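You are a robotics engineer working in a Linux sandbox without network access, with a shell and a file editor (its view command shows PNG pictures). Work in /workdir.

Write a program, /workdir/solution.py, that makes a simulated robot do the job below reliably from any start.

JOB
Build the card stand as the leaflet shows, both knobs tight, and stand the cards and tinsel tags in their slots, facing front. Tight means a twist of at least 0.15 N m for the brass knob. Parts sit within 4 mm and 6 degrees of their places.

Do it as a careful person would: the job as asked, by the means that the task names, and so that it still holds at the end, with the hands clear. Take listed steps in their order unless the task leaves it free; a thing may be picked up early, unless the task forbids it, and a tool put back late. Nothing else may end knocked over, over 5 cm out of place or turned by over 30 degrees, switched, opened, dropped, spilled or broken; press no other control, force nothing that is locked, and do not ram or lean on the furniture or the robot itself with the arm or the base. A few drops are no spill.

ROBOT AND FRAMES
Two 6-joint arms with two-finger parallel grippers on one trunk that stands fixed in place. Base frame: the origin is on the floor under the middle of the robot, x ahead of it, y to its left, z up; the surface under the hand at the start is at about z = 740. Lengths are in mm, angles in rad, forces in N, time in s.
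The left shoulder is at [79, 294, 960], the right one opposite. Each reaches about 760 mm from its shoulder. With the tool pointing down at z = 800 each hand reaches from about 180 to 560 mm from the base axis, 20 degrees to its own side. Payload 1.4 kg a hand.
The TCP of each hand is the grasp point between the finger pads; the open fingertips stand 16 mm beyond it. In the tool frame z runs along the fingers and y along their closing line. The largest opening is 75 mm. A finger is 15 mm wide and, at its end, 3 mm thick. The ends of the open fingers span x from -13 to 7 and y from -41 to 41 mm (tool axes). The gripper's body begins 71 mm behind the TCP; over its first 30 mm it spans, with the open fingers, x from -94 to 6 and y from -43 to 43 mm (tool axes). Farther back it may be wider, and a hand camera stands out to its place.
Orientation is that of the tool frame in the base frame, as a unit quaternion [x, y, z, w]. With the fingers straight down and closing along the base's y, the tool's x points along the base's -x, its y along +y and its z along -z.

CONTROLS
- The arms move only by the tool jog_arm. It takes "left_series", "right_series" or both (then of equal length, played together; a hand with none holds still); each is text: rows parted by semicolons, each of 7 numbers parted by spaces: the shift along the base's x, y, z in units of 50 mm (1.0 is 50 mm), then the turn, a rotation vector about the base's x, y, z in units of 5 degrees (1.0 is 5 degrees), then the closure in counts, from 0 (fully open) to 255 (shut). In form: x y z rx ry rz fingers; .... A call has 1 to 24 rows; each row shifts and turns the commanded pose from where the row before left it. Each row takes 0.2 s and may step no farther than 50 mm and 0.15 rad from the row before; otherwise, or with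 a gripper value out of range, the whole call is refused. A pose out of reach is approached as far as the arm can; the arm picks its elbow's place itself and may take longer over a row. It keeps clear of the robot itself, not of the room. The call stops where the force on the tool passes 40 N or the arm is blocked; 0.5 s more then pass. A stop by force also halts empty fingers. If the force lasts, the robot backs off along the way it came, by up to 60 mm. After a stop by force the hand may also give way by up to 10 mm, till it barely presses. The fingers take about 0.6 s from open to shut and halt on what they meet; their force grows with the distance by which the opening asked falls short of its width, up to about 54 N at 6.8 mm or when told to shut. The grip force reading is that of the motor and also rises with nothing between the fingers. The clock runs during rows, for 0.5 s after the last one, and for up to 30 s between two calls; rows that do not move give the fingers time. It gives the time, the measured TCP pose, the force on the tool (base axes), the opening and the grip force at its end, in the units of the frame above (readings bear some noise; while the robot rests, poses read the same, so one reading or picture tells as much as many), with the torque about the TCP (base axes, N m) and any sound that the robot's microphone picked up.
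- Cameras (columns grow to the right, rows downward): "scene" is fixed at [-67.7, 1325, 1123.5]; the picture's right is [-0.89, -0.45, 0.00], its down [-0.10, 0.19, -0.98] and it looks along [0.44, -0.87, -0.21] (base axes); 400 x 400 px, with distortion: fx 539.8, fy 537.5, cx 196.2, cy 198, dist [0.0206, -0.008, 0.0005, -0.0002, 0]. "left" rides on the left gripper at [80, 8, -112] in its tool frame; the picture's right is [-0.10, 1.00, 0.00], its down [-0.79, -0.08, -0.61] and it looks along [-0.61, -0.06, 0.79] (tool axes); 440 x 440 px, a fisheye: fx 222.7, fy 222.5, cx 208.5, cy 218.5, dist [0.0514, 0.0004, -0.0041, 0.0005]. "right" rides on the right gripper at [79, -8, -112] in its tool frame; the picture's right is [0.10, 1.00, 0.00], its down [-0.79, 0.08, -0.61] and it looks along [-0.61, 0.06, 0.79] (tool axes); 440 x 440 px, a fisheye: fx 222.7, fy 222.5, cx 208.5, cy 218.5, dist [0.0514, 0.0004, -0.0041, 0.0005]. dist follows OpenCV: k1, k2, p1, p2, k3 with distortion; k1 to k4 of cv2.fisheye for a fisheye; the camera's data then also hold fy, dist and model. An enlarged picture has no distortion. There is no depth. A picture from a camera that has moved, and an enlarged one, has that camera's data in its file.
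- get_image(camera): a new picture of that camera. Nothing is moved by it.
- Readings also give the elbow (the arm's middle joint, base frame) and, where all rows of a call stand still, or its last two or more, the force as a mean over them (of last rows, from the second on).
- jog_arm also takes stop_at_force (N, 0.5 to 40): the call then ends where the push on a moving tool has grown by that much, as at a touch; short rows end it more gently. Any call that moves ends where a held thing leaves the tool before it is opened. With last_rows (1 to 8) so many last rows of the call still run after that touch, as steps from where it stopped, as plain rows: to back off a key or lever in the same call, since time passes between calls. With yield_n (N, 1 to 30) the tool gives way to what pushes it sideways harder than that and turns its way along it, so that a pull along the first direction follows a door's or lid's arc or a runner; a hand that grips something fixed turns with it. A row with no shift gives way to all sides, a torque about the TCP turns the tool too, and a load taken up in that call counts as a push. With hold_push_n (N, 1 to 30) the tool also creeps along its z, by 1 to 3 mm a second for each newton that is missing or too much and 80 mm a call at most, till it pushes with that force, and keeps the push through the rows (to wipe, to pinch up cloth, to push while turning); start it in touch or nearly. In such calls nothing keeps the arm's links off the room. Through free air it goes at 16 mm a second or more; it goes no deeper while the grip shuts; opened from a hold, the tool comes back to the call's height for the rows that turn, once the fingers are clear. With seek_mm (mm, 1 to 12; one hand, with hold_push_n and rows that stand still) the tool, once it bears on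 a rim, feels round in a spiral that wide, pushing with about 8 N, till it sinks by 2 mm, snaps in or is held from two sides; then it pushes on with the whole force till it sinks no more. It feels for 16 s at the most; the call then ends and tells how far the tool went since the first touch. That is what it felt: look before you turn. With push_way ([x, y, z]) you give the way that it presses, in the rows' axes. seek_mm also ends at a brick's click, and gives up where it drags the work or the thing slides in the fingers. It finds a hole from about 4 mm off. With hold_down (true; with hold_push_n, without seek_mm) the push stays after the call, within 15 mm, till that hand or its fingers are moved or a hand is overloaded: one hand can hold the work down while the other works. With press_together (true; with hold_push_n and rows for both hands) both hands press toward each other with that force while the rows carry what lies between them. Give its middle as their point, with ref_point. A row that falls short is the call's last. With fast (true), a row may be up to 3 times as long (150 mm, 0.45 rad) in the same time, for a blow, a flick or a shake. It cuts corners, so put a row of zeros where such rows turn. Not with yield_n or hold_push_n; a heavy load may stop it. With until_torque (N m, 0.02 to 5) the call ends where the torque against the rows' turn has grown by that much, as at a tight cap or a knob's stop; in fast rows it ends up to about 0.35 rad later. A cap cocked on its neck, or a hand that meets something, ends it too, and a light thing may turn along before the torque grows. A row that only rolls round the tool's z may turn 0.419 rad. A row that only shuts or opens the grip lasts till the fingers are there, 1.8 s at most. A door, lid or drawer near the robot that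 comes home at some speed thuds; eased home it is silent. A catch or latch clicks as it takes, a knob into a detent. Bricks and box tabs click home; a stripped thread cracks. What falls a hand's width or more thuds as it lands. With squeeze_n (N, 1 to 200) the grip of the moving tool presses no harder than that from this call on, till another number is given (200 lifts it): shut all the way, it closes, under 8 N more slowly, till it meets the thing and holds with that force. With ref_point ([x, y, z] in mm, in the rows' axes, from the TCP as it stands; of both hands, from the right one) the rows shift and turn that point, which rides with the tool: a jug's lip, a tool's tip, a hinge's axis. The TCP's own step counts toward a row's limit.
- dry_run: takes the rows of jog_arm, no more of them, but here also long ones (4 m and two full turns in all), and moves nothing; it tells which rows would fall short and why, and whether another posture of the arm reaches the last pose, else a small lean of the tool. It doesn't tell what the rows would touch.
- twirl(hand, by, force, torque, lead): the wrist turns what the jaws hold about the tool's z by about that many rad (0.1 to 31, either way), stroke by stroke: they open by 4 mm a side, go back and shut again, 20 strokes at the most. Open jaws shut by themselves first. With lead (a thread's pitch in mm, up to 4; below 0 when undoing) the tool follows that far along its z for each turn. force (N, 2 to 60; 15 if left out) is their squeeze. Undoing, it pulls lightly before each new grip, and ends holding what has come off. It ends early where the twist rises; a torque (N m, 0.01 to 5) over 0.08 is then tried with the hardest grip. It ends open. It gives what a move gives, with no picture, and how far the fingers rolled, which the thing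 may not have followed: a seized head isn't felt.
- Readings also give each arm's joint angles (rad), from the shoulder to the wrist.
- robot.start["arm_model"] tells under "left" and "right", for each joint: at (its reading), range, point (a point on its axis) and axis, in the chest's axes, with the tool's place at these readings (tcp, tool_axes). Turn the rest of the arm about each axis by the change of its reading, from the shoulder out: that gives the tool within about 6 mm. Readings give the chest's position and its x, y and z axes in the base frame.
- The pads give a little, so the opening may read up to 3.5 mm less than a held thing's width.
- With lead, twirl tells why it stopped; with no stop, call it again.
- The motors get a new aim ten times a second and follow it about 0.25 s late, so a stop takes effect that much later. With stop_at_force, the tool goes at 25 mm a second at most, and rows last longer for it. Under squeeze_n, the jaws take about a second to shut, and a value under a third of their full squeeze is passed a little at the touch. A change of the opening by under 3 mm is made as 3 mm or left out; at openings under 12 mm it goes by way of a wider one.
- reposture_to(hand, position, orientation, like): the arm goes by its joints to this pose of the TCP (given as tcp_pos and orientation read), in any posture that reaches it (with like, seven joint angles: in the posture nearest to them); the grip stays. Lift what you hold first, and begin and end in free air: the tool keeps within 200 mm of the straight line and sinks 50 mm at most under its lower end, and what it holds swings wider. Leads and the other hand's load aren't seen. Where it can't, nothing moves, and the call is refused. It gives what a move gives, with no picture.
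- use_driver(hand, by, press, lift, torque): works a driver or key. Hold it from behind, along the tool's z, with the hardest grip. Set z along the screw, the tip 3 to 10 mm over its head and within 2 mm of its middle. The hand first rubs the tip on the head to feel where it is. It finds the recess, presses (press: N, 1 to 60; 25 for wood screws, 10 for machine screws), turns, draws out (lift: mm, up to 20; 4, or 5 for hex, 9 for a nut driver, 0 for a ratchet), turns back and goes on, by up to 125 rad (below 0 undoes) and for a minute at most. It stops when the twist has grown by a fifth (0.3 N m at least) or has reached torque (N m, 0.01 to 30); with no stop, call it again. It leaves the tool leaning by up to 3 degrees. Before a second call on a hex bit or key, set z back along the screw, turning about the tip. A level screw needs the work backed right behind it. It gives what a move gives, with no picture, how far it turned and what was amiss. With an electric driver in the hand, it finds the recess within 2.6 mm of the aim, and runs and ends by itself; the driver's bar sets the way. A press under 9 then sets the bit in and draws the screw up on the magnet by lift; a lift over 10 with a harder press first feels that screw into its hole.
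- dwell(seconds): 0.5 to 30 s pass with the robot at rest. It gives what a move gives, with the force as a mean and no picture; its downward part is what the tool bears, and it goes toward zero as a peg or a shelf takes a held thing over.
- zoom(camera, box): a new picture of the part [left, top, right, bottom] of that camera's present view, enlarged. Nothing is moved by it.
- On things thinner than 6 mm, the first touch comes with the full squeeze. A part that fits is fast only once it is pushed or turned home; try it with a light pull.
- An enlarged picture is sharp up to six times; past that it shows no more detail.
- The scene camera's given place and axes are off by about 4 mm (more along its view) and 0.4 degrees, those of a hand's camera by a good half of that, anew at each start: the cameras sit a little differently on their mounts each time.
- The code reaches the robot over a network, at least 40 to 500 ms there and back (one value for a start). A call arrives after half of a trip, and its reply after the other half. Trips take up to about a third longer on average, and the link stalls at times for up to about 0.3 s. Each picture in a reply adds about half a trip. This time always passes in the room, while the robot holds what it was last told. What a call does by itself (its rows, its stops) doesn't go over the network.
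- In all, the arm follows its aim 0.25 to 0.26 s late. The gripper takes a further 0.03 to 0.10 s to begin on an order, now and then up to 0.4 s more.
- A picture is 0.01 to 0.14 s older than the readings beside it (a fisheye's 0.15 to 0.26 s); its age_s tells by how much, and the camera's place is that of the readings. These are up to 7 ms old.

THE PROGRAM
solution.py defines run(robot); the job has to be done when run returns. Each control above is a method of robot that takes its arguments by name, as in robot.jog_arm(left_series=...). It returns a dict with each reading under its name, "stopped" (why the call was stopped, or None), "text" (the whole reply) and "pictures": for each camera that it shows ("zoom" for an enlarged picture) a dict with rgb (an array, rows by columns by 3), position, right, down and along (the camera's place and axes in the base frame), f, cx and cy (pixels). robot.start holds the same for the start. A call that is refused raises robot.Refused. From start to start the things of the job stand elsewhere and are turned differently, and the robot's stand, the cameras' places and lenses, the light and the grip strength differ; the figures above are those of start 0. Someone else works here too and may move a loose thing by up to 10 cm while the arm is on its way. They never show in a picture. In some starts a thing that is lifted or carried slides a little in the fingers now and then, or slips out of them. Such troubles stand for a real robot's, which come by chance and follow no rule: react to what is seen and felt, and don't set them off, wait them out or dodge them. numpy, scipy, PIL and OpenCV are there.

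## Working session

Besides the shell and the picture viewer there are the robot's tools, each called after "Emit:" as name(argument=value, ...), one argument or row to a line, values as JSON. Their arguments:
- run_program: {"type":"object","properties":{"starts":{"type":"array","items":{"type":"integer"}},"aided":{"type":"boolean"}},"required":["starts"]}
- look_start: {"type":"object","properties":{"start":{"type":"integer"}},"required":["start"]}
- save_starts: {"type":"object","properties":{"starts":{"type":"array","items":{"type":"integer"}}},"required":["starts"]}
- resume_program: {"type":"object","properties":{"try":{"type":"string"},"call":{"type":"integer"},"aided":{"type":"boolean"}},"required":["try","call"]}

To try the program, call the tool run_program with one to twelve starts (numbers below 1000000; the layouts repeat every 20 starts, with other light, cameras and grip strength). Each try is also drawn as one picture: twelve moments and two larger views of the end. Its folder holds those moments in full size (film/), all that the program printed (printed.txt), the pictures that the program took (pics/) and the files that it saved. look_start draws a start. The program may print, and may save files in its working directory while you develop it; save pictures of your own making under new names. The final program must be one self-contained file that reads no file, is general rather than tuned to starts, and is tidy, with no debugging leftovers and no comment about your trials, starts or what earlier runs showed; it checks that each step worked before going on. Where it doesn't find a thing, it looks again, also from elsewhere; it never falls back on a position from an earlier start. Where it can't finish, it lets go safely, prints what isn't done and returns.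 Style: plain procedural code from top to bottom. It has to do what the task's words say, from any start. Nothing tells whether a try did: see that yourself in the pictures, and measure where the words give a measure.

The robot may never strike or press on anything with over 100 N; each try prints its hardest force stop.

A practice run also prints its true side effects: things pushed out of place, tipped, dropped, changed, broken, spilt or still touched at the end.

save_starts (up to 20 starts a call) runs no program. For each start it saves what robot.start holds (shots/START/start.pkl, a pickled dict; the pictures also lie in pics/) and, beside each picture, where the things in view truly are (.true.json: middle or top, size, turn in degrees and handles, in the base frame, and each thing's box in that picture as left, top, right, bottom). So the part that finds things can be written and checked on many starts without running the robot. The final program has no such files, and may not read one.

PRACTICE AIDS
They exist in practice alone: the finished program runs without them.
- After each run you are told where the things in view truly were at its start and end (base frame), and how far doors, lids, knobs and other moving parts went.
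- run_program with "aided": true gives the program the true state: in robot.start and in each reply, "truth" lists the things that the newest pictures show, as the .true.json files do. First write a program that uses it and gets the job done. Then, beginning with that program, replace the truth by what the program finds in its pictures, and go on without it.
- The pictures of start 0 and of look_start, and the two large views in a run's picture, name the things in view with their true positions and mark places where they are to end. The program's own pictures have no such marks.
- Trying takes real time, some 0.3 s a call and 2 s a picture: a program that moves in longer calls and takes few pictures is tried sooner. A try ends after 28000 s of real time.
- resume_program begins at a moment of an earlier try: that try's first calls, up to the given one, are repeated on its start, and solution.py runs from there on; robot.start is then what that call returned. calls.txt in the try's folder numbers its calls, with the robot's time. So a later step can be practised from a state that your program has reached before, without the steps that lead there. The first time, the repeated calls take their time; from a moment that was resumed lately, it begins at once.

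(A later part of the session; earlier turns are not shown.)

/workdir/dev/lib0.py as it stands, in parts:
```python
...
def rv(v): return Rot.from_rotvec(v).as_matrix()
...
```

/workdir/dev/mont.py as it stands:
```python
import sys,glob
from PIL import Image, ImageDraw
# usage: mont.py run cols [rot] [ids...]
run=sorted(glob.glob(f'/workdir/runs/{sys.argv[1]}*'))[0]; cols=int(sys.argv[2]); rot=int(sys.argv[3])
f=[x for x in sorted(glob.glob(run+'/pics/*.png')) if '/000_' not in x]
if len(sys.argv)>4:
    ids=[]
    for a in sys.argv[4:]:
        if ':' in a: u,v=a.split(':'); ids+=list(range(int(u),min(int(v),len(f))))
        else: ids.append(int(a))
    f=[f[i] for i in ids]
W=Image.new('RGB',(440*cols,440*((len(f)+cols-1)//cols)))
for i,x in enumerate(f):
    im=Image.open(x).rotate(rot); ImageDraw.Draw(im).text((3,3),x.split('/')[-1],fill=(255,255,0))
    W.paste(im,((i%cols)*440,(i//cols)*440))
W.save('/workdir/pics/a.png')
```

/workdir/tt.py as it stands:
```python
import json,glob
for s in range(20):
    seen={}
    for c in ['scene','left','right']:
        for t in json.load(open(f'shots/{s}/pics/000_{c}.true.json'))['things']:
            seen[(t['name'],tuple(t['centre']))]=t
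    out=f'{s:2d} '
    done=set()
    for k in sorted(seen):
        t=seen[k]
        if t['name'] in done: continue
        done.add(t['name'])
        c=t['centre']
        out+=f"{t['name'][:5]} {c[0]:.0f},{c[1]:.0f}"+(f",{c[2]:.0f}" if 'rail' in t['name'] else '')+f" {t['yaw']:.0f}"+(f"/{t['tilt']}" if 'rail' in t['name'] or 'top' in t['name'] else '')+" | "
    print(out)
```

```bash
cd /workdir; head -52 runs/006_start5/printed.txt | cut -c1-120; python3 dev/mont.py 006 3 180 0:6
```

```text
left goto [420 200 860] err [-4.7 -2.   2.3] [-0.3  0.2  0.2] None [-6.0, 1.0, -0.2]
a [415.3 198.  862.3] [0.248 0.611 0.    1.497 1.035 1.566 0.251] [-6.0, 1.0, -0.2] 0.0 1.6 None
0 +1 [417.2 198.  861.5] [0.246 0.616 0.    1.489 1.035 1.566 0.25 ] [-4.6, 0.4, 0.5] 0.0 2.9 None
0 +1 [420.6 197.6 862.2] [0.246 0.623 0.    1.475 1.037 1.566 0.25 ] [-3.8, 0.5, -0.4] 0.0 4.2 None
0 +1 [422.5 197.7 861.8] [0.244 0.632 0.    1.464 1.04  1.566 0.248] [-4.3, 0.2, -0.2] 0.0 5.3 None
0 +1 [423.7 197.4 861.8] [0.244 0.635 0.    1.457 1.042 1.566 0.248] [-3.0, 1.3, 0.0] 0.0 6.4 None
0 +1 [424.8 197.5 862.7] [0.243 0.637 0.    1.45  1.047 1.566 0.246] [-3.9, 0.2, -0.1] 0.0 7.6 None
0 +1 [426.6 198.1 862.8] [0.241 0.644 0.    1.438 1.052 1.566 0.244] [-3.3, 0.9, -0.7] 0.0 8.7 None
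0 +1 [429.3 197.8 863.1] [0.241 0.654 0.    1.419 1.061 1.566 0.244] [-4.3, 1.3, 0.8] 0.0 9.9 None
0 -1 [429.6 197.7 863.2] [0.241 0.654 0.    1.419 1.059 1.566 0.244] [0.1, -0.3, -0.2] 0.0 11.0 None
0 -1 [429.6 197.6 863.2] [0.241 0.654 0.    1.421 1.059 1.566 0.244] [1.3, 0.6, 0.2] 0.0 12.2 None
0 -1 [425.5 198.3 859.8] [0.241 0.654 0.    1.436 1.056 1.566 0.244] [1.3, -0.3, 1.1] 0.0 13.4 None
0 -1 [424.2 198.4 858.5] [0.241 0.654 0.    1.443 1.054 1.566 0.244] [2.8, -0.5, 0.6] 0.0 14.7 None
0 -1 [421.8 199.7 856.1] [0.241 0.653 0.    1.457 1.047 1.566 0.244] [6.2, -3.3, -0.1] 0.0 15.8 None
0 -1 [419.8 199.  855.3] [0.243 0.648 0.    1.468 1.042 1.566 0.244] [3.9, -1.0, 1.1] 0.0 17.0 None
0 -1 [418.8 199.7 855.7] [0.241 0.642 0.    1.475 1.04  1.566 0.244] [3.1, -0.7, -0.5] 0.0 18.3 None
0 -1 [418.6 199.4 855.7] [0.243 0.642 0.    1.475 1.04  1.566 0.244] [3.5, -0.2, 0.5] 0.0 19.4 None
0 -1 [417.  199.7 856.1] [0.243 0.635 0.    1.485 1.035 1.566 0.244] [3.4, -0.5, -0.1] 0.0 20.5 None
1 +1 [416.4 200.5 856.2] [0.241 0.632 0.    1.491 1.033 1.566 0.244] [5.0, -0.8, -0.6] 0.0 21.8 None
1 +1 [416.3 201.  856.4] [0.239 0.63  0.    1.491 1.033 1.566 0.244] [3.9, -0.5, -1.1] 0.0 22.9 None
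1 +1 [416.2 201.5 856.3] [0.239 0.63  0.    1.492 1.033 1.566 0.243] [3.3, -1.0, -0.2] 0.0 24.1 None
1 +1 [416.  203.  856.4] [0.236 0.628 0.    1.496 1.033 1.566 0.239] [3.0, -1.3, 0.2] 0.0 25.4 None
1 +1 [415.4 204.5 857. ] [0.232 0.625 0.    1.499 1.033 1.566 0.236] [5.8, -2.1, -1.0] 0.0 26.6 None
1 +1 [415.7 206.1 856.8] [0.229 0.625 0.    1.499 1.033 1.566 0.232] [3.0, -0.8, -0.3] 0.0 27.7 None
1 +1 [415.2 207.6 857.2] [0.225 0.621 0.    1.504 1.031 1.566 0.23 ] [2.9, -0.4, 1.4] 0.0 28.8 None
1 -1 [415.2 207.5 857.2] [0.225 0.621 0.    1.504 1.031 1.566 0.23 ] [2.0, -1.3, -0.7] 0.0 30.0 None
1 -1 [415.1 206.2 857.3] [0.229 0.621 0.    1.504 1.031 1.566 0.23 ] [1.5, -0.6, -0.7] 0.0 31.3 None
1 -1 [414.9 206.  857.4] [0.23  0.621 0.    1.504 1.031 1.566 0.23 ] [1.6, -1.2, -1.8] 0.0 32.4 None
1 -1 [414.6 205.2 857.2] [0.232 0.621 0.    1.504 1.031 1.566 0.232] [0.7, -0.7, -0.5] 0.0 33.5 None
1 -1 [414.9 204.7 857. ] [0.232 0.621 0.    1.504 1.03  1.566 0.234] [-1.3, 0.6, 0.1] 0.0 34.7 None
1 -1 [414.5 204.  857.3] [0.236 0.621 0.    1.504 1.031 1.566 0.236] [-0.1, 0.7, -0.2] 0.0 35.9 None
1 -1 [414.6 202.  857.5] [0.239 0.621 0.    1.503 1.031 1.566 0.239] [-0.9, 1.5, -0.9] 0.0 37.0 None
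1 -1 [414.5 200.2 857.7] [0.243 0.621 0.    1.501 1.031 1.566 0.243] [-1.3, 0.5, -1.3] 0.0 38.2 None
1 -1 [414.6 199.3 857.8] [0.246 0.621 0.    1.501 1.031 1.566 0.246] [-1.3, 0.9, -1.0] 0.0 39.5 None
2 +1 [415.8 198.7 859. ] [0.246 0.621 0.    1.494 1.033 1.566 0.246] [-2.2, 0.9, -0.7] 0.0 40.6 None
2 +1 [415.3 198.5 859.2] [0.246 0.621 0.    1.494 1.035 1.566 0.248] [-0.6, 1.2, -0.7] 0.0 41.8 None
2 +1 [414.6 198.4 859.6] [0.248 0.621 0.    1.494 1.04  1.566 0.248] [-3.3, 1.1, -1.4] 0.0 42.9 None
2 +1 [414.8 198.5 860.9] [0.248 0.62  0.    1.489 1.045 1.566 0.248] [-0.5, 1.3, -1.0] 0.0 44.1 None
2 +1 [414.6 198.6 861.9] [0.246 0.621 0.    1.485 1.051 1.566 0.248] [-3.4, 1.3, -1.4] 0.0 45.2 None
2 +1 [415.2 198.3 863.6] [0.248 0.621 0.    1.478 1.058 1.566 0.248] [-2.8, 1.1, -1.1] 0.0 46.4 None
2 +1 [414.8 198.3 863.9] [0.248 0.62  0.    1.478 1.059 1.566 0.248] [-1.7, 0.3, -0.8] 0.0 47.6 None
2 -1 [414.9 198.2 864. ] [0.248 0.62  0.    1.478 1.059 1.566 0.248] [-0.6, 0.4, -1.3] 0.0 48.9 None
2 -1 [415.5 197.9 864. ] [0.248 0.62  0.    1.478 1.058 1.566 0.248] [1.9, 0.1, -0.8] 0.0 50.1 None
2 -1 [415.5 197.9 863.9] [0.248 0.62  0.    1.478 1.058 1.566 0.248] [0.7, 0.1, -1.2] 0.0 51.3 None
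2 -1 [416.7 197.7 863.5] [0.248 0.62  0.    1.478 1.051 1.566 0.248] [1.2, -0.9, 0.7] 0.0 52.4 None
2 -1 [417.3 197.5 863.3] [0.248 0.62  0.    1.478 1.049 1.566 0.248] [0.9, 0.9, 0.4] 0.0 53.5 None
2 -1 [418.1 197.2 862.8] [0.248 0.62  0.    1.478 1.044 1.566 0.248] [2.7, -0.3, -0.4] 0.0 54.7 None
2 -1 [417.8 197.3 862.1] [0.248 0.62  0.    1.482 1.038 1.566 0.248] [1.7, 0.2, 0.6] 0.0 55.9 None
2 -1 [418.9 197.3 861.1] [0.248 0.621 0.    1.485 1.033 1.566 0.248] [1.5, 0.0, 1.4] 0.0 57.0 None
2 -1 [416.7 197.7 858.4] [0.248 0.62  0.    1.497 1.025 1.566 0.248] [2.8, -0.3, 0.4] 0.0 58.2 None
time_s: 58.2
left_tcp_pos: [416.7, 197.7, 858.4]
```

View /workdir/pics/a.png

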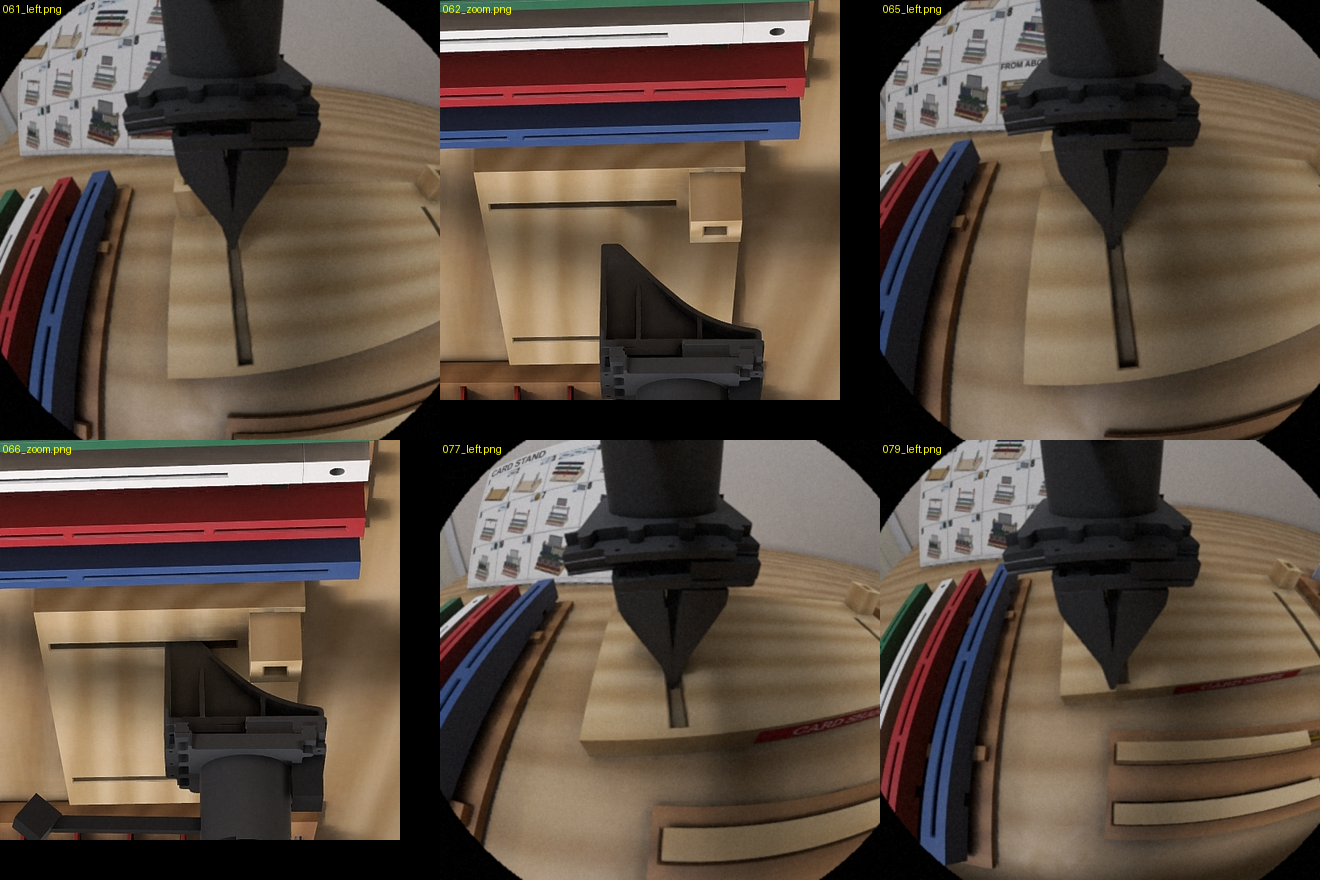

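```bash
cd /workdir/dev
mv ../tt.py . ; cat > k1.py <<'E'
import pickle,glob,numpy as np
from scipy.spatial.transform import Rotation as Rot
from scipy.optimize import least_squares
from lib0 import *
D=[]
for s in range(20):
    d=pickle.load(open(f'../shots/{s}/start.pkl','rb'))
    for h in('left','right'):
        m=d['arm_model'][h]
        D.append((h,np.array(m['at'])[[0,1,3,4,5,6]],np.array(m['tcp'])+[0,0,960],np.array(m['tool_axes']).T))
for f in glob.glob('../runs/*/log.pkl'):
    for e in pickle.load(open(f,'rb')):
        r=e[4]
        for h in('left','right'):
            D.append((h,np.array(r[h+'_joint angles'])[[0,1,3,4,5,6]],np.array(r[h+'_tcp_pos']),Rot.from_quat(r[h+'_orientation']).as_matrix()))
def fk(h,q,x):
    s=1 if h=='left' else -1
    R=rv([0,0,-s*q[0]]); p=np.array([60,300*s,960.])+R@[x[0],0,0]
    R=R@rv([0,q[1],0]); p=p+R@[0,0,x[1]]
    R=R@rv([0,q[2],0]); p=p+R@[x[2],0,x[3]]
    R=R@rv([0,q[3],0]); p=p+R@[x[4],0,x[5]]
    R=R@rv([-s*(q[4]-np.pi/2),0,0])@rv([0,0,-s*q[5]])
    return p+R@[x[6],0,x[7]],R
def res(x):
    o=[]
    for h,q,p,R in D:
        a,b=fk(h,q,x); o+=list(a-p)+list(200*Rot.from_matrix(b@R.T).as_rotvec())
    return np.array(o)
r=least_squares(res,[20,264,-60,245,0,73,44,167]); print(r.x.round(2),np.abs(r.fun).reshape(-1,6).max(0),r.fun.std())
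for h in('left','right'):
    p=d['pictures'][h]; R=Rot.from_quat(d[h+'_orientation']).as_matrix()
    print(R.T@(p['position']-d[h+'_tcp_pos']),(R.T@np.array([p['right'],p['down'],p['along']]).T).T.round(4))
L=pickle.load(open('../runs/005_start5/log.pkl','rb'))
for e in L[:3]: print(e[2],{k:v for k,v in e[3].items() if k!='rgb'})
E
python3 k1.py
```

```text
[ 20.21 263.89 -60.13 245.04   0.35  71.92  43.9  168.4 ] [0.60938354 0.28126005 0.446202   0.32953016 0.50416034 0.59895644] 0.13848525617690766
[  79.75731795    6.77968536 -111.98047195] [[-0.0966  0.9953 -0.0015]
 [-0.7873 -0.0775 -0.6117]
 [-0.6089 -0.058   0.7911]]
[  80.05505907   -8.27668132 -111.44525142] [[ 0.0981  0.9951 -0.0017]
 [-0.7868  0.0765 -0.6125]
 [-0.6094  0.0613  0.7905]]
None {'position': array([ 217.8, -247.4, 1077.2]), 'right': array([-0.0993,  0.9951,  0.0029]), 'down': array([0.7814, 0.0761, 0.6194]), 'along': array([ 0.616 ,  0.0638, -0.7851]), 'f': 222.7, 'cx': 208.5, 'cy': 218.5, 'fy': 222.5, 'dist': array([ 0.0514,  0.0004, -0.0041,  0.0005]), 'model': 'fisheye', 'age_s': 0.238}
[106, 11, 236, 141] {'position': array([ 217.8, -247.4, 1077.2]), 'right': array([-0.0993,  0.9951,  0.0029]), 'down': array([0.7815, 0.0761, 0.6193]), 'along': array([ 0.6159,  0.0638, -0.7852]), 'f': 434.6, 'cx': 330.9, 'cy': 597.3, 'age_s': 0.238}
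[102, 77, 232, 207] {'position': array([ 217.8, -247.4, 1077.1]), 'right': array([-0.0993,  0.9951,  0.0028]), 'down': array([0.7816, 0.0761, 0.6192]), 'along': array([ 0.6159,  0.0637, -0.7852]), 'f': 605.1, 'cx': 360.7, 'cy': 471.2, 'age_s': 0.218}
```

```bash
cd /workdir/dev
cat > p1_math.py <<'E'
import numpy as np
import cv2
from scipy.spatial import ConvexHull
from scipy.spatial.transform import Rotation
from scipy.ndimage import gaussian_filter1d, maximum_filter1d

HANDS = ("left", "right")
TABLE_Z = 740.0
DEG = np.pi / 180


# ---------------------------------------------------------------- poses (4 x 4, mm)

def frame(rot=None, pos=(0, 0, 0)):
    T = np.eye(4)
    if rot is not None:
        T[:3, :3] = rot
    T[:3, 3] = pos
    return T


def rot_of(vector):
    return cv2.Rodrigues(np.asarray(vector, float))[0]


def shift(x, y, z):
    return frame(None, (x, y, z))


def turn_x(deg):
    return frame(rot_of((deg * DEG, 0, 0)))


def turn_y(deg):
    return frame(rot_of((0, deg * DEG, 0)))


def turn_z(deg):
    return frame(rot_of((0, 0, deg * DEG)))


def inv(T):
    return frame(T[:3, :3].T, -T[:3, :3].T @ T[:3, 3])


def step_pose(d):
    """The pose of a small step (shift, rotation vector)."""
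    return frame(rot_of(d[3:]), d[:3])


def rotvec(R):
    axis = np.array([R[2, 1] - R[1, 2], R[0, 2] - R[2, 0], R[1, 0] - R[0, 1]]) / 2
    sine, cosine = np.linalg.norm(axis), (np.trace(R) - 1) / 2
    if cosine < -0.9:
        return Rotation.from_matrix(R).as_rotvec()
    return axis if sine < 1e-9 else axis * np.arctan2(sine, cosine) / sine


def pose_step(T):
    return np.concatenate([T[:3, 3], rotvec(T[:3, :3])])


def adjoint(T):
    """Carries a small step from T's own axes to those of its parent."""
    R, (x, y, z) = T[:3, :3], T[:3, 3]
    A = np.zeros((6, 6))
    A[:3, :3] = A[3:, 3:] = R
    A[:3, 3:] = np.array([[0, -z, y], [z, 0, -x], [-y, x, 0]]) @ R
    return A


def apply(T, points):
    return np.asarray(points, float) @ T[:3, :3].T + T[:3, 3]


def unit(v):
    return v / np.maximum(np.linalg.norm(v, axis=-1, keepdims=True), 1e-9)


def heading(T):
    return np.arctan2(T[1, 0], T[0, 0]) / DEG


def spread(mm, deg):
    """A covariance of a pose from standard deviations along and about its axes."""
    return np.diag(np.concatenate([np.ones(3) * mm, np.ones(3) * deg * DEG]) ** 2)


# ---------------------------------------------------------------- arm kinematics

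SIDE = {"left": 1, "right": -1}
SHOULDER_OUT, UPPER_ARM, FOREARM, WRIST_LINK, TCP_BACK, TCP_ASIDE = 20.2, 263.9, (245.0, 60.1), 71.9, 168.4, 43.9
JOINT_LOW = np.array([-2.58, -1.53, 0.035, -1.535, 0.035, -2.059])
JOINT_HIGH = np.array([3.01, 2.05, 3.05, 1.535, 3.106, 2.059])


def arm_chain(hand, q):
    """The tool's pose, and a point on each joint's axis and that axis."""
    s = SIDE[hand]
    steps = [((60, 300 * s, 960), (0, 0, -s), q[0]),
             ((SHOULDER_OUT, 0, 0), (0, 1, 0), q[1]),
             ((0, 0, UPPER_ARM), (0, 1, 0), q[2]),
             ((-FOREARM[1], 0, FOREARM[0]), (0, 1, 0), q[3]),
             ((0, 0, WRIST_LINK), (-s, 0, 0), q[4] - np.pi / 2),
             ((0, 0, 0), (0, 0, -s), q[5])]
    R, p, points, axes = np.eye(3), np.zeros(3), [], []
    for offset, axis, angle in steps:
        p = p + R @ offset
        points.append(p)
        axes.append(R @ axis)
        R = R @ rot_of(np.multiply(axis, angle))
    return frame(R, p + R @ (TCP_ASIDE, 0, TCP_BACK)), np.array(points), np.array(axes)


def arm_pose(hand, q):
    return arm_chain(hand, q)[0]


def arm_jacobian(hand, q):
    """The tool's step in its own axes for a turn of each joint."""
    T, points, axes = arm_chain(hand, q)
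    return np.vstack([(np.cross(axes, T[:3, 3] - points) @ T[:3, :3]).T, (axes @ T[:3, :3]).T])


def arm_joints(hand, T):
    """Joint angles (elbow up) for a pose of the tool, and the room to the nearest limit in rad."""
    s = SIDE[hand]
    wrist = apply(T, (-TCP_ASIDE, 0, -TCP_BACK)) - (60, 300 * s, 960)
    head = np.arctan2(wrist[1], wrist[0])
    R = rot_of((0, 0, -head)) @ T[:3, :3]
    pitch = np.arctan2(R[0, 2], R[2, 2]) % (2 * np.pi)
    swing = np.arcsin(np.clip(R[1, 2], -1, 1))
    roll = np.arctan2(R[1, 0], R[1, 1])
    out = np.hypot(wrist[0], wrist[1]) - SHOULDER_OUT - WRIST_LINK * np.sin(pitch)
    up = wrist[2] - WRIST_LINK * np.cos(pitch)
    fore, far = np.hypot(*FOREARM), np.hypot(out, up)
    bend = np.arccos(np.clip((far ** 2 - UPPER_ARM ** 2 - fore ** 2) / (2 * UPPER_ARM * fore), -1, 1))
    lift = np.arctan2(out, up) - np.arctan2(fore * np.sin(bend), UPPER_ARM + fore * np.cos(bend))
    elbow = bend + np.arctan2(FOREARM[1], FOREARM[0])
    q = np.array([-s * head, lift, elbow, pitch - lift - elbow, np.pi / 2 + s * swing, -s * roll])
    room = min(np.min(q - JOINT_LOW), np.min(JOINT_HIGH - q), (UPPER_ARM + fore - far) / 100)
    return q, room


def tool_pose(pos, yaw=0.0, pitch=0.0, toward=0.0):
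    """The tool turned by yaw from pointing down, then its fingers swung by pitch toward a heading."""
    return shift(*pos) @ turn_z(toward) @ turn_y(-pitch) @ turn_z(yaw - toward) @ turn_y(180)
E
cat > k2.py <<'E'
from p1_math import *
rng=np.random.default_rng(0)
for h in HANDS:
    e=0
    for i in range(200):
        q=rng.uniform([-1,0,.5,-1,.3,-2],[1,1,2,1.4,2.8,2])
        T=arm_pose(h,q); q2,room=arm_joints(h,T)
        if T[0,3]>200: e=max(e,abs(q-q2).max())
    print(e)
print(arm_pose('left',[0.307,0.264,1.585,1.285,1.578,0.305]).round(3))
E
python3 k2.py
cat > devlib.py <<'E'

import pickle
class G: pass
def init(robot):
    G.robot=robot; G.r=robot.start; G.grip={'left':0,'right':0}; G.log=[]
    G.cmd={h:read_pose(h) for h in HANDS}
def read_pose(h,r=None):
    r=r or G.r
    return frame(Rotation.from_quat(r[h+'_orientation']).as_matrix(),r[h+'_tcp_pos'])
def read_q(h,r=None): return np.array((r or G.r)[h+'_joint angles'])[[0,1,3,4,5,6]]
def play(h,Ts,**k):
    rs=[]
    for T in Ts:
        C=G.cmd[h]
        d=np.r_[(T[:3,3]-C[:3,3])/50,rotvec(T[:3,:3]@C[:3,:3].T)/(5*DEG)]
        rs.append(' '.join('%.5f'%v for v in d)+' %d'%G.grip[h]); G.cmd[h]=T
    while rs:
        G.r=G.robot.jog_arm(**{h+'_series':';'.join(rs[:24])},**k); rs=rs[24:]
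        if G.r['stopped']: print('STOPPED',G.r['stopped'])
def jmove(h,T):
    q0,_=arm_joints(h,G.cmd[h]); q1,room=arm_joints(h,T)
    if room<0.02: print('unreachable',h,T[:3,3],room); return False
    for n in range(1,60):
        Ts=[arm_pose(h,q0+(q1-q0)*i/n) for i in range(n+1)]
        ds=np.array([pose_step(inv(a)@b) for a,b in zip(Ts,Ts[1:])])
        if np.linalg.norm(ds[:,:3],axis=1).max()<40 and np.linalg.norm(ds[:,3:],axis=1).max()<0.13: break
    play(h,Ts[1:]+[Ts[-1]]*2); return True
def shot(h,name,box=None):
    r=G.robot.get_image(camera=h) if box is None else G.robot.zoom(camera=h,box=box)
    p=r['pictures'][h if box is None else 'zoom']
    G.log.append((name,h,box,p,{k:v for k,v in G.r.items() if k not in('pictures','text')},r.get('truth'),dict(G.cmd)))
    return p
def save():
    pickle.dump(G.log,open('log.pkl','wb'))
def wproject(p,P):
    d=np.atleast_2d(P)-p['position']
    c=np.stack([d@p['right'],d@p['down'],d@p['along']],1)
    if p.get('model')=='fisheye':
        r=np.hypot(c[:,0],c[:,1]); t=np.arctan2(r,c[:,2]); k=p['dist']
        s=t*(1+k[0]*t**2+k[1]*t**4+k[2]*t**6+k[3]*t**8)/np.maximum(r,1e-9)
    else: s=1/c[:,2]
    return np.stack([p['cx']+p['f']*c[:,0]*s,p['cy']+p.get('fy',p['f'])*c[:,1]*s],1)
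def zoom_at(h,name,full,P,w=74):
    u,v=wproject(full,P)[0]
    n=full['rgb'].shape[0]
    u=int(np.clip(u-w/2,0,n-w)); v=int(np.clip(v-w/2,0,n-w))
    return shot(h,name,[u,v,u+w,v+w])
E
cat > e1.py <<'E'
def run(robot):
    init(robot)
    T={t['name']:t for t in robot.start['truth']}
    b=np.array(T['stand base']['centre'])
    rng=np.random.default_rng(1)
    for h in HANDS:
        s=SIDE[h]
        o='right' if h=='left' else 'left'
        jmove(o,tool_pose([260,-s*480,1010]))
        n=0
        while n<22:
            yaw=rng.choice([0,0,70,-70])+rng.uniform(-30,30); pitch=rng.choice([0,rng.uniform(0,60)]); tw=rng.uniform(-60,60)-s*20
            Tt=tool_pose([0,0,0],yaw,pitch,tw)
            d=Tt[:3,:3]@unit(np.array([-0.3,0,1]))
            if d[2]>-0.35: continue
            z=rng.uniform(200,290)
            cam=b*[1,1,0]+[0,0,760]+np.r_[rng.uniform(-40,40,2),0]-d*z/-d[2]
            Tt[:3,3]=cam-Tt[:3,:3]@[80,0,-112]
            if Tt[2,3]<920 or cam[0]<190 or s*Tt[1,3]<-130 or arm_joints(h,Tt)[1]<0.1: continue
            jmove(h,Tt); shot(h,'cal'); n+=1
        jmove(h,tool_pose([260,s*480,1010]))
    save()
E
cat p1_math.py devlib.py e1.py > ../solution.py
```

```text
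6.283185307179585
5.10702591327572e-15
[[-1.00000e+00  2.00000e-03  9.00000e-03  3.43405e+02]
 [ 2.00000e-03  1.00000e+00  5.00000e-03  1.97597e+02]
 [-9.00000e-03  5.00000e-03 -1.00000e+00  9.64560e+02]
 [ 0.00000e+00  0.00000e+00  0.00000e+00  1.00000e+00]]
```

Emit:
run_program(
  starts=[4,17],
  aided=true,
)

```text
start 4: the program ran to its end; ended at 147 s after 92 calls; force stops 0; side effects: none; picture: runs/007_start4/film.png
truly, at the start (base frame, mm): stand base middle [547.0, 47.0, 768.0], turned -88.0 degrees; stepped side middle [347.0, -341.0, 804.0], turned -89.0 degrees; stepped side middle [427.0, -340.0, 804.0], turned -89.0 degrees; red rail middle [456.0, 350.0, 770.0], turned -3.0 degrees; green rail middle [462.0, 454.0, 770.0], turned -3.0 degrees; blue rail middle [453.0, 298.0, 770.0], turned -3.0 degrees; post middle [353.0, 119.0, 753.0], turned 87.0 degrees; post middle [397.0, 117.0, 753.0], turned 87.0 degrees; top bar middle [459.0, 402.0, 767.0], turned -3.0 degrees; tinsel tag middle [364.0, -218.0, 795.0], turned -89.0 degrees; tinsel tag middle [407.0, -217.0, 795.0], turned -89.0 degrees; tinsel tag middle [493.0, -215.0, 795.0], turned -89.0 degrees; tinsel tag middle [579.0, -213.0, 795.0], turned -89.0 degrees; tinsel tag middle [321.0, -219.0, 795.0], turned -89.0 degrees; tinsel tag middle [450.0, -216.0, 795.0], turned -89.0 degrees; tinsel tag middle [536.0, -214.0, 795.0], turned -89.0 degrees
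truly, at the end (base frame, mm): stand base middle [547.0, 47.0, 768.0], turned -88.0 degrees; stepped side middle [347.0, -341.0, 804.0], turned -89.0 degrees; stepped side middle [427.0, -340.0, 804.0], turned -89.0 degrees; red rail middle [456.0, 350.0, 770.0], turned -3.0 degrees; green rail middle [462.0, 454.0, 770.0], turned -3.0 degrees; blue rail middle [453.0, 298.0, 770.0], turned -3.0 degrees; post middle [353.0, 119.0, 753.0], turned 87.0 degrees; post middle [397.0, 117.0, 753.0], turned 87.0 degrees; top bar middle [459.0, 402.0, 767.0], turned -3.0 degrees; tinsel tag middle [364.0, -218.0, 795.0], turned -89.0 degrees; tinsel tag middle [407.0, -217.0, 795.0], turned -89.0 degrees; tinsel tag middle [493.0, -215.0, 795.0], turned -89.0 degrees; tinsel tag middle [579.0, -213.0, 795.0], turned -89.0 degrees; tinsel tag middle [321.0, -219.0, 795.0], turned -89.0 degrees; tinsel tag middle [450.0, -216.0, 795.0], turned -89.0 degrees; tinsel tag middle [536.0, -214.0, 795.0], turned -89.0 degrees

start 17: the program ran to its end; ended at 140 s after 92 calls; force stops 0; side effects: none; picture: runs/007_start17/film.png
truly, at the start (base frame, mm): stand base middle [519.0, -41.0, 768.0], turned -103.0 degrees; stepped side middle [343.0, -437.0, 804.0], turned -90.0 degrees; stepped side middle [423.0, -436.0, 804.0], turned -90.0 degrees; red rail middle [478.0, 249.0, 770.0], turned 0.0 degrees; green rail middle [478.0, 353.0, 770.0], turned 0.0 degrees; blue rail middle [478.0, 197.0, 770.0], turned 0.0 degrees; post middle [305.0, -4.0, 753.0], turned 92.0 degrees; post middle [349.0, -2.0, 753.0], turned 92.0 degrees; top bar middle [478.0, 301.0, 767.0], turned 0.0 degrees; tinsel tag middle [363.0, -314.0, 795.0], turned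 -90.0 degrees; tinsel tag middle [406.0, -313.0, 795.0], turned -90.0 degrees; tinsel tag middle [492.0, -313.0, 795.0], turned -90.0 degrees; tinsel tag middle [578.0, -313.0, 795.0], turned -90.0 degrees; tinsel tag middle [320.0, -314.0, 795.0], turned -90.0 degrees; tinsel tag middle [449.0, -313.0, 795.0], turned -90.0 degrees; tinsel tag middle [535.0, -313.0, 795.0], turned -90.0 degrees
truly, at the end (base frame, mm): stand base middle [519.0, -41.0, 768.0], turned -103.0 degrees; stepped side middle [343.0, -437.0, 804.0], turned -90.0 degrees; stepped side middle [423.0, -436.0, 804.0], turned -90.0 degrees; red rail middle [478.0, 249.0, 770.0], turned 0.0 degrees; green rail middle [478.0, 353.0, 770.0], turned 0.0 degrees; blue rail middle [478.0, 197.0, 770.0], turned 0.0 degrees; post middle [305.0, -4.0, 753.0], turned 92.0 degrees; post middle [349.0, -2.0, 753.0], turned 92.0 degrees; top bar middle [478.0, 301.0, 767.0], turned 0.0 degrees; tinsel tag middle [363.0, -314.0, 795.0], turned -90.0 degrees; tinsel tag middle [406.0, -313.0, 795.0], turned -90.0 degrees; tinsel tag middle [492.0, -313.0, 795.0], turned -90.0 degrees; tinsel tag middle [578.0, -313.0, 795.0], turned -90.0 degrees; tinsel tag middle [320.0, -314.0, 795.0], turned -90.0 degrees; tinsel tag middle [449.0, -313.0, 795.0], turned -90.0 degrees; tinsel tag middle [535.0, -313.0, 795.0], turned -90.0 degrees
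```

```bash
cd /workdir/dev && python3 - <<'E'
s=open('p1_math.py').read()
s=s.replace("    q = np.array([-s * head, lift, elbow, pitch - lift - elbow, np.pi / 2 + s * swing, -s * roll])","    nod = (pitch - lift - elbow + np.pi) % (2 * np.pi) - np.pi\n    q = np.array([-s * head, lift, elbow, nod, np.pi / 2 + s * swing, -s * roll])").replace("np.arctan2(R[0, 2], R[2, 2]) % (2 * np.pi)","np.arctan2(R[0, 2], R[2, 2])")
open('p1_math.py','w').write(s)
E
python3 k2.py | head -2
cat > p2_vision.py <<'E'


# ---------------------------------------------------------------- models made of convex solids

def hull(points, colour, sharp=True):
    """A convex solid: face planes, edges and colour. Edges of a solid that is not sharp are not fitted."""
    points = np.array(points, float)
    h = ConvexHull(points)
    planes = h.equations[np.unique(h.equations.round(5) + 0.0, axis=0, return_index=True)[1]]
    edges = [points[np.delete(simplex, k)] for i, simplex in enumerate(h.simplices)
             for k, j in enumerate(h.neighbors[i]) if i < j and h.equations[i, :3] @ h.equations[j, :3] < 0.95]
    return dict(points=points, planes=planes, edges=edges if sharp else [], colour=colour)


def box(xs, ys, zs, colour, sharp=True):
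    return hull([(x, y, z) for x in xs for y in ys for z in zs], colour, sharp)


def prism(outline, axis, ends, colour, sharp=True):
    return hull([np.insert(np.array(p, float), axis, end) for p in outline for end in ends], colour, sharp)


def around(middle, size):
    return middle - size / 2, middle + size / 2


def make_model(solids):
    most = max(len(s["planes"]) for s in solids)
    points = np.vstack([s["points"] for s in solids])
    return dict(planes=np.array([s["planes"][np.arange(most) % len(s["planes"])] for s in solids]),
                colours=np.array([s["colour"] for s in solids], float),
                edges=np.array([e for s in solids for e in s["edges"]]).reshape(-1, 2, 3),
                low=points.min(0), high=points.max(0))


def cast(scene, rays, up):
    """What rays from the camera meet in a scene of (model, pose): depth, shaded colour, index."""
    depth, colour, index = np.full(len(rays), 1e5), np.zeros((len(rays), 3)), np.full(len(rays), -1)
    for i, (model, C) in enumerate(scene):
        origin, d = inv(C)[:3, 3], rays @ C[:3, :3] + 1e-12
        a, b = (model["low"] - origin) / d, (model["high"] - origin) / d
        near, far = np.minimum(a, b).max(1), np.maximum(a, b).min(1)
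        k = np.flatnonzero((near <= far) & (far > 0) & (near < depth))
        if not len(k):
            continue
        normals = model["planes"][..., :3]
        slope = (d[k] @ normals.reshape(-1, 3).T).reshape(len(k), *normals.shape[:2]) + 1e-12
        t = -(normals @ origin + model["planes"][..., 3]) / slope
        entry = np.where(slope < 0, t, -1e9)
        first = entry.max(2)
        first[(first > np.where(slope > 0, t, 1e9).min(2)) | (first < 0)] = 1e6
        solid, row = first.argmin(1), np.arange(len(k))
        hit = first[row, solid] < depth[k]
        rise = normals[solid, entry[row, solid].argmax(1)] @ (up @ C[:3, :3])
        shaded = model["colours"][solid] * (0.6 + 0.4 * rise)[:, None]
        depth[k[hit]], colour[k[hit]], index[k[hit]] = first[row, solid][hit], shaded[hit], i
    return depth, colour, index


# ---------------------------------------------------------------- pictures

def prepare(picture):
    """Adds the smoothed image and the camera's pose as it is read."""
    axes = np.array([picture["right"], picture["down"], picture["along"]], float).T
    u, _, vt = np.linalg.svd(axes)
    return dict(picture, image=cv2.GaussianBlur(picture["rgb"].astype(np.float32), (0, 0), 0.6),
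                pose=frame(u @ vt, picture["position"]))


def project(pic, P):
    """Pixels of points given in the camera's axes."""
    x, y, z = P[..., 0], P[..., 1], P[..., 2]
    k = pic.get("dist")
    if pic.get("model") == "fisheye":
        r = np.maximum(np.hypot(x, y), 1e-9)
        t = np.minimum(np.arctan2(r, z), 1.7)
        s = t * (1 + k[0] * t ** 2 + k[1] * t ** 4 + k[2] * t ** 6 + k[3] * t ** 8) / r
    else:
        s = 1 / np.maximum(z, 1e-3)
        if k is not None:
            r2 = np.minimum((x * x + y * y) * s * s, 0.6)
            s = s * (1 + k[0] * r2 + k[1] * r2 ** 2)
    return np.stack([pic["cx"] + pic["f"] * x * s, pic["cy"] + pic.get("fy", pic["f"]) * y * s], -1)


def in_picture(pic, uv, margin=3):
    size = pic["image"].shape[0]
    inside = (uv.min(-1) > margin) & (uv.max(-1) < size - 1 - margin)
    if pic.get("model") == "fisheye":
        inside &= np.hypot(uv[..., 0] - pic["cx"], uv[..., 1] - pic["cy"]) < 232 - margin
    return inside


def sample(pic, uv):
    flat = uv.reshape(-1, uv.shape[-2], 2).astype(np.float32)
    values = cv2.remap(pic["image"], flat[..., 0], flat[..., 1], cv2.INTER_LINEAR, borderMode=cv2.BORDER_REPLICATE)
    return values.reshape(*uv.shape[:-1], 3)


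# ---------------------------------------------------------------- fitting a model's edges to pictures

def edge_samples(pic, scene, which, up, cov):
    """Points on the visible edges of scene[which], with the picture's edge response across each."""
    model, C = scene[which]
    start, span = model["edges"][:, 0], model["edges"][:, 1] - model["edges"][:, 0]
    gap = max(1.5, 7 * max(np.linalg.norm(apply(C, start), axis=1).min(), 120) / pic["f"])
    counts = np.maximum(1, np.round(np.linalg.norm(span, axis=1) / gap)).astype(int)
    edge = np.repeat(np.arange(len(counts)), counts)
    part = (np.arange(len(edge)) - np.repeat(np.cumsum(counts) - counts, counts) + 0.5) / counts[edge]
    local = start[edge] + span[edge] * part[:, None]
    P, way = apply(C, local), unit(span[edge]) @ C[:3, :3].T
    uv = project(pic, P)
    along = project(pic, P + way) - uv
    extent = np.linalg.norm(along, axis=1) * np.linalg.norm(span[edge], axis=1)
    keep = np.flatnonzero(in_picture(pic, uv) & (P[:, 2] > 10) & (extent > 3.5))
    keep = keep[cast(scene, unit(P[keep]), up)[0] > np.linalg.norm(P[keep], axis=1) - 0.4]
    rays, aside = unit(P[keep]), unit(np.cross(P[keep], way[keep]))
    (_, minus, hit_minus), (_, plus, hit_plus) = [cast(scene, unit(rays + s * aside / pic["f"]), up) for s in (-0.5, 0.5)]
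    contrast = np.linalg.norm(plus - minus, axis=1) / (np.linalg.norm(plus + minus, axis=1) + 1)
    good = (contrast > 0.04) & (np.minimum(hit_minus, hit_plus) >= 0) & ((hit_minus == which) | (hit_plus == which))
    keep, aside, plus, minus = keep[good], aside[good], plus[good], minus[good]
    if len(keep) < 3:
        return None
    local, P, uv, along, extent = local[keep], P[keep], uv[keep], unit(along[keep]), extent[keep]
    normal = along[:, ::-1] * (-1, 1)
    slope = np.stack([((project(pic, P + 0.1 * e) - uv) * normal).sum(1) / 0.1 for e in np.eye(3)], 1)
    sign = np.sign((slope * aside).sum(1))[:, None]
    normal, slope = normal * sign, slope * sign @ C[:3, :3]
    J = np.hstack([slope, np.cross(local, slope)])
    reach = int(np.clip(3 * np.sqrt(np.percentile((J @ cov * J).sum(1), 90)) + 4, 6, 70))
    line = uv[:, None] + normal[:, None] * np.arange(-reach, reach + 1)[:, None]
    width = np.minimum(extent / 4, 2.5)[:, None, None] * along[:, None]
    rgb = sum(sample(pic, line + s * width) for s in (-1, -0.5, 0, 0.5, 1)) / 5
    shading = 0.12 * (plus[:, :, None] * plus[:, None] + minus[:, :, None] * minus[:, None])
    noise = (0.004 * (plus + minus).sum(1) ** 2 / 3 + 20)[:, None, None] * np.eye(3)
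    weights = unit(np.linalg.solve(shading + noise, (plus - minus)[..., None])[..., 0])
    response = np.gradient((rgb * weights[:, None]).sum(2), axis=1)
    level = gaussian_filter1d(np.linalg.norm(rgb, axis=2), 3, axis=1) + 40
    strength = np.clip((response / level - 0.006) / 0.05, 0, None)
    left, right = np.roll(response, 1, 1), np.roll(response, -1, 1)
    peak = (response > left) & (response >= right) & in_picture(pic, line, 1)
    peak[:, [0, -1]] = False
    strength = np.where(peak, strength / (1 + strength), 0)
    offset = np.arange(-reach, reach + 1) + (right - left) / np.maximum(2 * (2 * response - left - right), 1e-6) * peak
    best = np.argsort(-strength, axis=1)[:, :8]
    return dict(J=J, uv=uv, normal=normal, local=local, edge=edge[keep],
                offset=np.take_along_axis(offset, best, 1), strength=np.take_along_axis(strength, best, 1))


def edge_match(found, moved, sigma):
    """How well each sample, moved by so many pixels, lies on an edge, and where that edge is."""
    pull = found["strength"] * np.exp(-0.5 * ((found["offset"] - moved[:, None]) / sigma) ** 2)
    total = pull.sum(1)
    return total, (pull * found["offset"]).sum(1) / (total + 1e-9)


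def settle(found, d, mean, prior, sigmas):
    """Moves the step d to the nearest good match of the edges; gives it with its information and score."""
    J = found["J"]
    for sigma in sigmas:
        total, goal = edge_match(found, J @ d, sigma)
        weight = total / (total + 0.15) * found["share"] / sigma ** 2
        information = J.T @ (J * weight[:, None])
        d = np.linalg.solve(information + prior, J.T @ (weight * goal) + prior @ mean)
    total = edge_match(found, J @ d, 1.0)[0]
    score = (np.log1p(np.minimum(total, 1) / 0.15) * found["share"]).sum() - 0.5 * (d - mean) @ prior @ (d - mean)
    return d, information, score


def search_starts(found, mean, cov, count):
    """The best of many steps drawn from the prior."""
    J = found["J"]
    pick = np.unique(np.linspace(0, len(J) - 1, 300).astype(int))
    scale = np.sqrt((J @ cov * J).sum(1).mean())
    sigma = max(1.0, scale / 4)
    grid = np.arange(-80, 81)
    table = found["strength"][pick, :, None] * np.exp(-0.5 * ((found["offset"][pick, :, None] - grid) / sigma) ** 2)
    table = np.log1p(table.max(1) / 0.15) * found["share"][pick, None] * len(J) / len(pick)
    draws = np.random.default_rng(0).standard_normal((6000 if scale > 3 else 600, 6))
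    steps = mean + 1.2 * draws @ np.linalg.cholesky(cov).T
    cells = np.clip(np.round(steps @ J[pick].T).astype(int) + 80, 0, 160)
    score = table[np.arange(len(pick)), cells].sum(1) - 0.3 * (draws ** 2).sum(1)
    return [np.zeros(6)] + list(steps[np.argsort(-score)[:count]]), sigma


def fit_model(pics, scene, which, up, cov):
    """Fits scene[which] to pictures from one place. Gives the step from its expected pose, the information
    of the pictures about that step, the share of edge samples that lie on an edge, and their number."""
    model, expected = scene[which]
    cov = cov + spread(0.02, 0.01)
    scene, C, prior, window = list(scene), expected, np.linalg.inv(cov), cov
    for stage in range(4):
        scene[which] = (model, C)
        parts = [p for p in (edge_samples(pic, scene, which, up, window) for pic in pics) if p]
        if not parts:
            return np.zeros(6), np.zeros((6, 6)), 0.0, 0
        for p in parts:
            p["share"] = 0.5 / np.sqrt(np.bincount(p["edge"])[p["edge"]])
        found = {key: np.concatenate([p[key] for p in parts]) for key in parts[0]}
        mean = pose_step(inv(C) @ expected)
        starts, sigma = search_starts(found, mean, cov, 10) if stage == 0 else ([np.zeros(6)], 2.0 if stage == 1 else 1.0)
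        sigmas = list(np.geomspace(sigma, 1.0, 6)) + [0.8, 0.7, 0.7]
        d, information, _ = max((settle(found, s, mean, prior, sigmas) for s in starts), key=lambda r: r[2])
        C = C @ step_pose(d)
        window = cov * 0.05
        if stage and np.abs(found["J"] @ d).mean() < 0.4:
            break
    total = edge_match(found, found["J"] @ d, 0.8)[0]
    matched = ((total > 0.08) * found["share"]).sum() / found["share"].sum()
    return pose_step(inv(expected) @ C), information, matched, len(total)
E
cat > p3_models.py <<'E'


# ---------------------------------------------------------------- the parts
# Each model has x toward the stand's back, y along its length to the left and z up from the part's foot.

PINE, DARK, WHITE, BRASS, TRAY = (190, 160, 110), (60, 45, 30), (210, 210, 205), (150, 110, 30), (165, 115, 75)
TABLE = make_model([box((-3000, 3000), (-3000, 3000), (TABLE_Z - 30, TABLE_Z), (160, 128, 85), False)])


def base_model(t=18, sx=67, sy=150, sw=32, hole=16, ly=125, lw=10.5, l0=-75, l1=47):
    solids = [box((-85, 85), (-170, 170), (0, t), PINE)]
    for s in (-1, 1):
        solids += [box(around(sx, sw), around(s * sy, sw), (t, 56), PINE),
                   box(around(sx, hole), around(s * sy, hole), (56, 56.05), DARK),
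                   box((l0, l1), around(s * ly, lw), (t, t + 0.05), DARK)]
    return make_model(solids)


def hand_solids(width):
    solids = [box((-94, 8), (-46, 46), (-105, -70), (50, 50, 52), False), box((-74, -14), (-30, 30), (-200, -105), (50, 50, 52), False)]
    for s in (-1, 1):
        inner = width / 2 - 0.3
        solids.append(hull([(x, s * (inner + y), z) for x, y, z in
                            [(7, 0, 16.5), (7, 4, 16.5), (-13, 0, 16.5), (-13, 4, 16.5), (8, 0, -71), (-75, 0, -71),
                             (8, 34, -71), (-60, 34, -71), (8, 34, -55)]], (50, 50, 52), False))
    return solids
E
cat > dv.py <<'E'
import glob,pickle,time
for _f in sorted(glob.glob('/workdir/dev/p[1-3]_*.py')): exec(compile(open(_f).read(),_f,'exec'))
exec(open('/workdir/dev/devlib.py').read())
from PIL import Image
def load(run): return pickle.load(open(sorted(glob.glob(f'/workdir/runs/{run}*/log.pkl'))[0],'rb'))
def overlay(pic,scene,whichs,up,k=2):
    im=cv2.resize(pic['rgb'],None,fx=k,fy=k,interpolation=cv2.INTER_CUBIC)
    for w in whichs:
        f=edge_samples(pic,scene,w,up,spread(.01,.01))
        if not f: continue
        tot,_=edge_match(f,np.zeros(len(f['uv'])),0.8)
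        for uv,t in zip(f['uv'],tot):
            cv2.circle(im,tuple(np.round(((uv+.5)*k-.5)*8).astype(int)),8,(0,255,0) if t>.08 else (255,0,255),-1,cv2.LINE_AA,3)
    return im
def sheet(ims,cols,path='/workdir/pics/a.png',rot=True):
    h=max(i.shape[0] for i in ims); w=max(i.shape[1] for i in ims)
    W=np.zeros((h*((len(ims)+cols-1)//cols),w*cols,3),np.uint8)
    for n,i in enumerate(ims): W[n//cols*h:n//cols*h+i.shape[0],n%cols*w:n%cols*w+i.shape[1]]=i[::-1,::-1] if rot else i
    Image.fromarray(W).save(path)
def cam_cov(C,mm,deg):
    A=adjoint(inv(C)); return A@spread(mm,deg)@A.T
E
cat > v1.py <<'E'
exec(open('dv.py').read())
L=load('007_start4'); B=shift(547,47,740)@turn_z(2)
ims=[]
for e in L[:3]+L[22:25]:
    pic=prepare(e[3]); h=e[1]; W=inv(pic['pose']); up=W[:3,2]
    scene=[(base_model(),W@B),(TABLE,W),(make_model(hand_solids(75)),W@read_pose(h,e[4]))]
    t=time.time()
    d,I,m,n=fit_model([pic],scene,0,up,cam_cov(W@B,8,3))
    C=W@B@step_pose(d); scene[0]=(scene[0][0],C); scene[1]=(TABLE,C@inv(B))
    print(d.round(2),m,n,time.time()-t)
    ims.append(cv2.resize(overlay(pic,scene,[0],up),(600,600),interpolation=cv2.INTER_AREA))
sheet(ims,3)
E
python3 v1.py
```

```text
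4.440892098500626e-15
5.10702591327572e-15
[-1.586e+01 -1.060e+00 -2.408e+01  2.000e-02  6.000e-02 -1.000e-02] 0.7167726333066056 68 0.06548690795898438
[-1.248e+01 -7.420e+00 -2.037e+01 -1.000e-02  6.000e-02 -2.000e-02] 0.6518759677682336 122 0.03716301918029785
[-1.070e+01  8.620e+00 -2.551e+01  2.000e-02  6.000e-02 -0.000e+00] 0.7705111253705361 65 0.032784223556518555
[-6.82  9.56 -0.19  0.02  0.01  0.02] 0.6132757588625136 286 0.03486013412475586
[-3.500e+00  1.547e+01 -2.890e+00 -0.000e+00 -1.000e-02  1.000e-02] 0.7170694179801317 268 0.04683423042297363
[ 1.800e-01  6.980e+00 -1.022e+01 -1.000e-02 -2.000e-02  2.000e-02] 0.7187131387622987 270 0.040767669677734375
```

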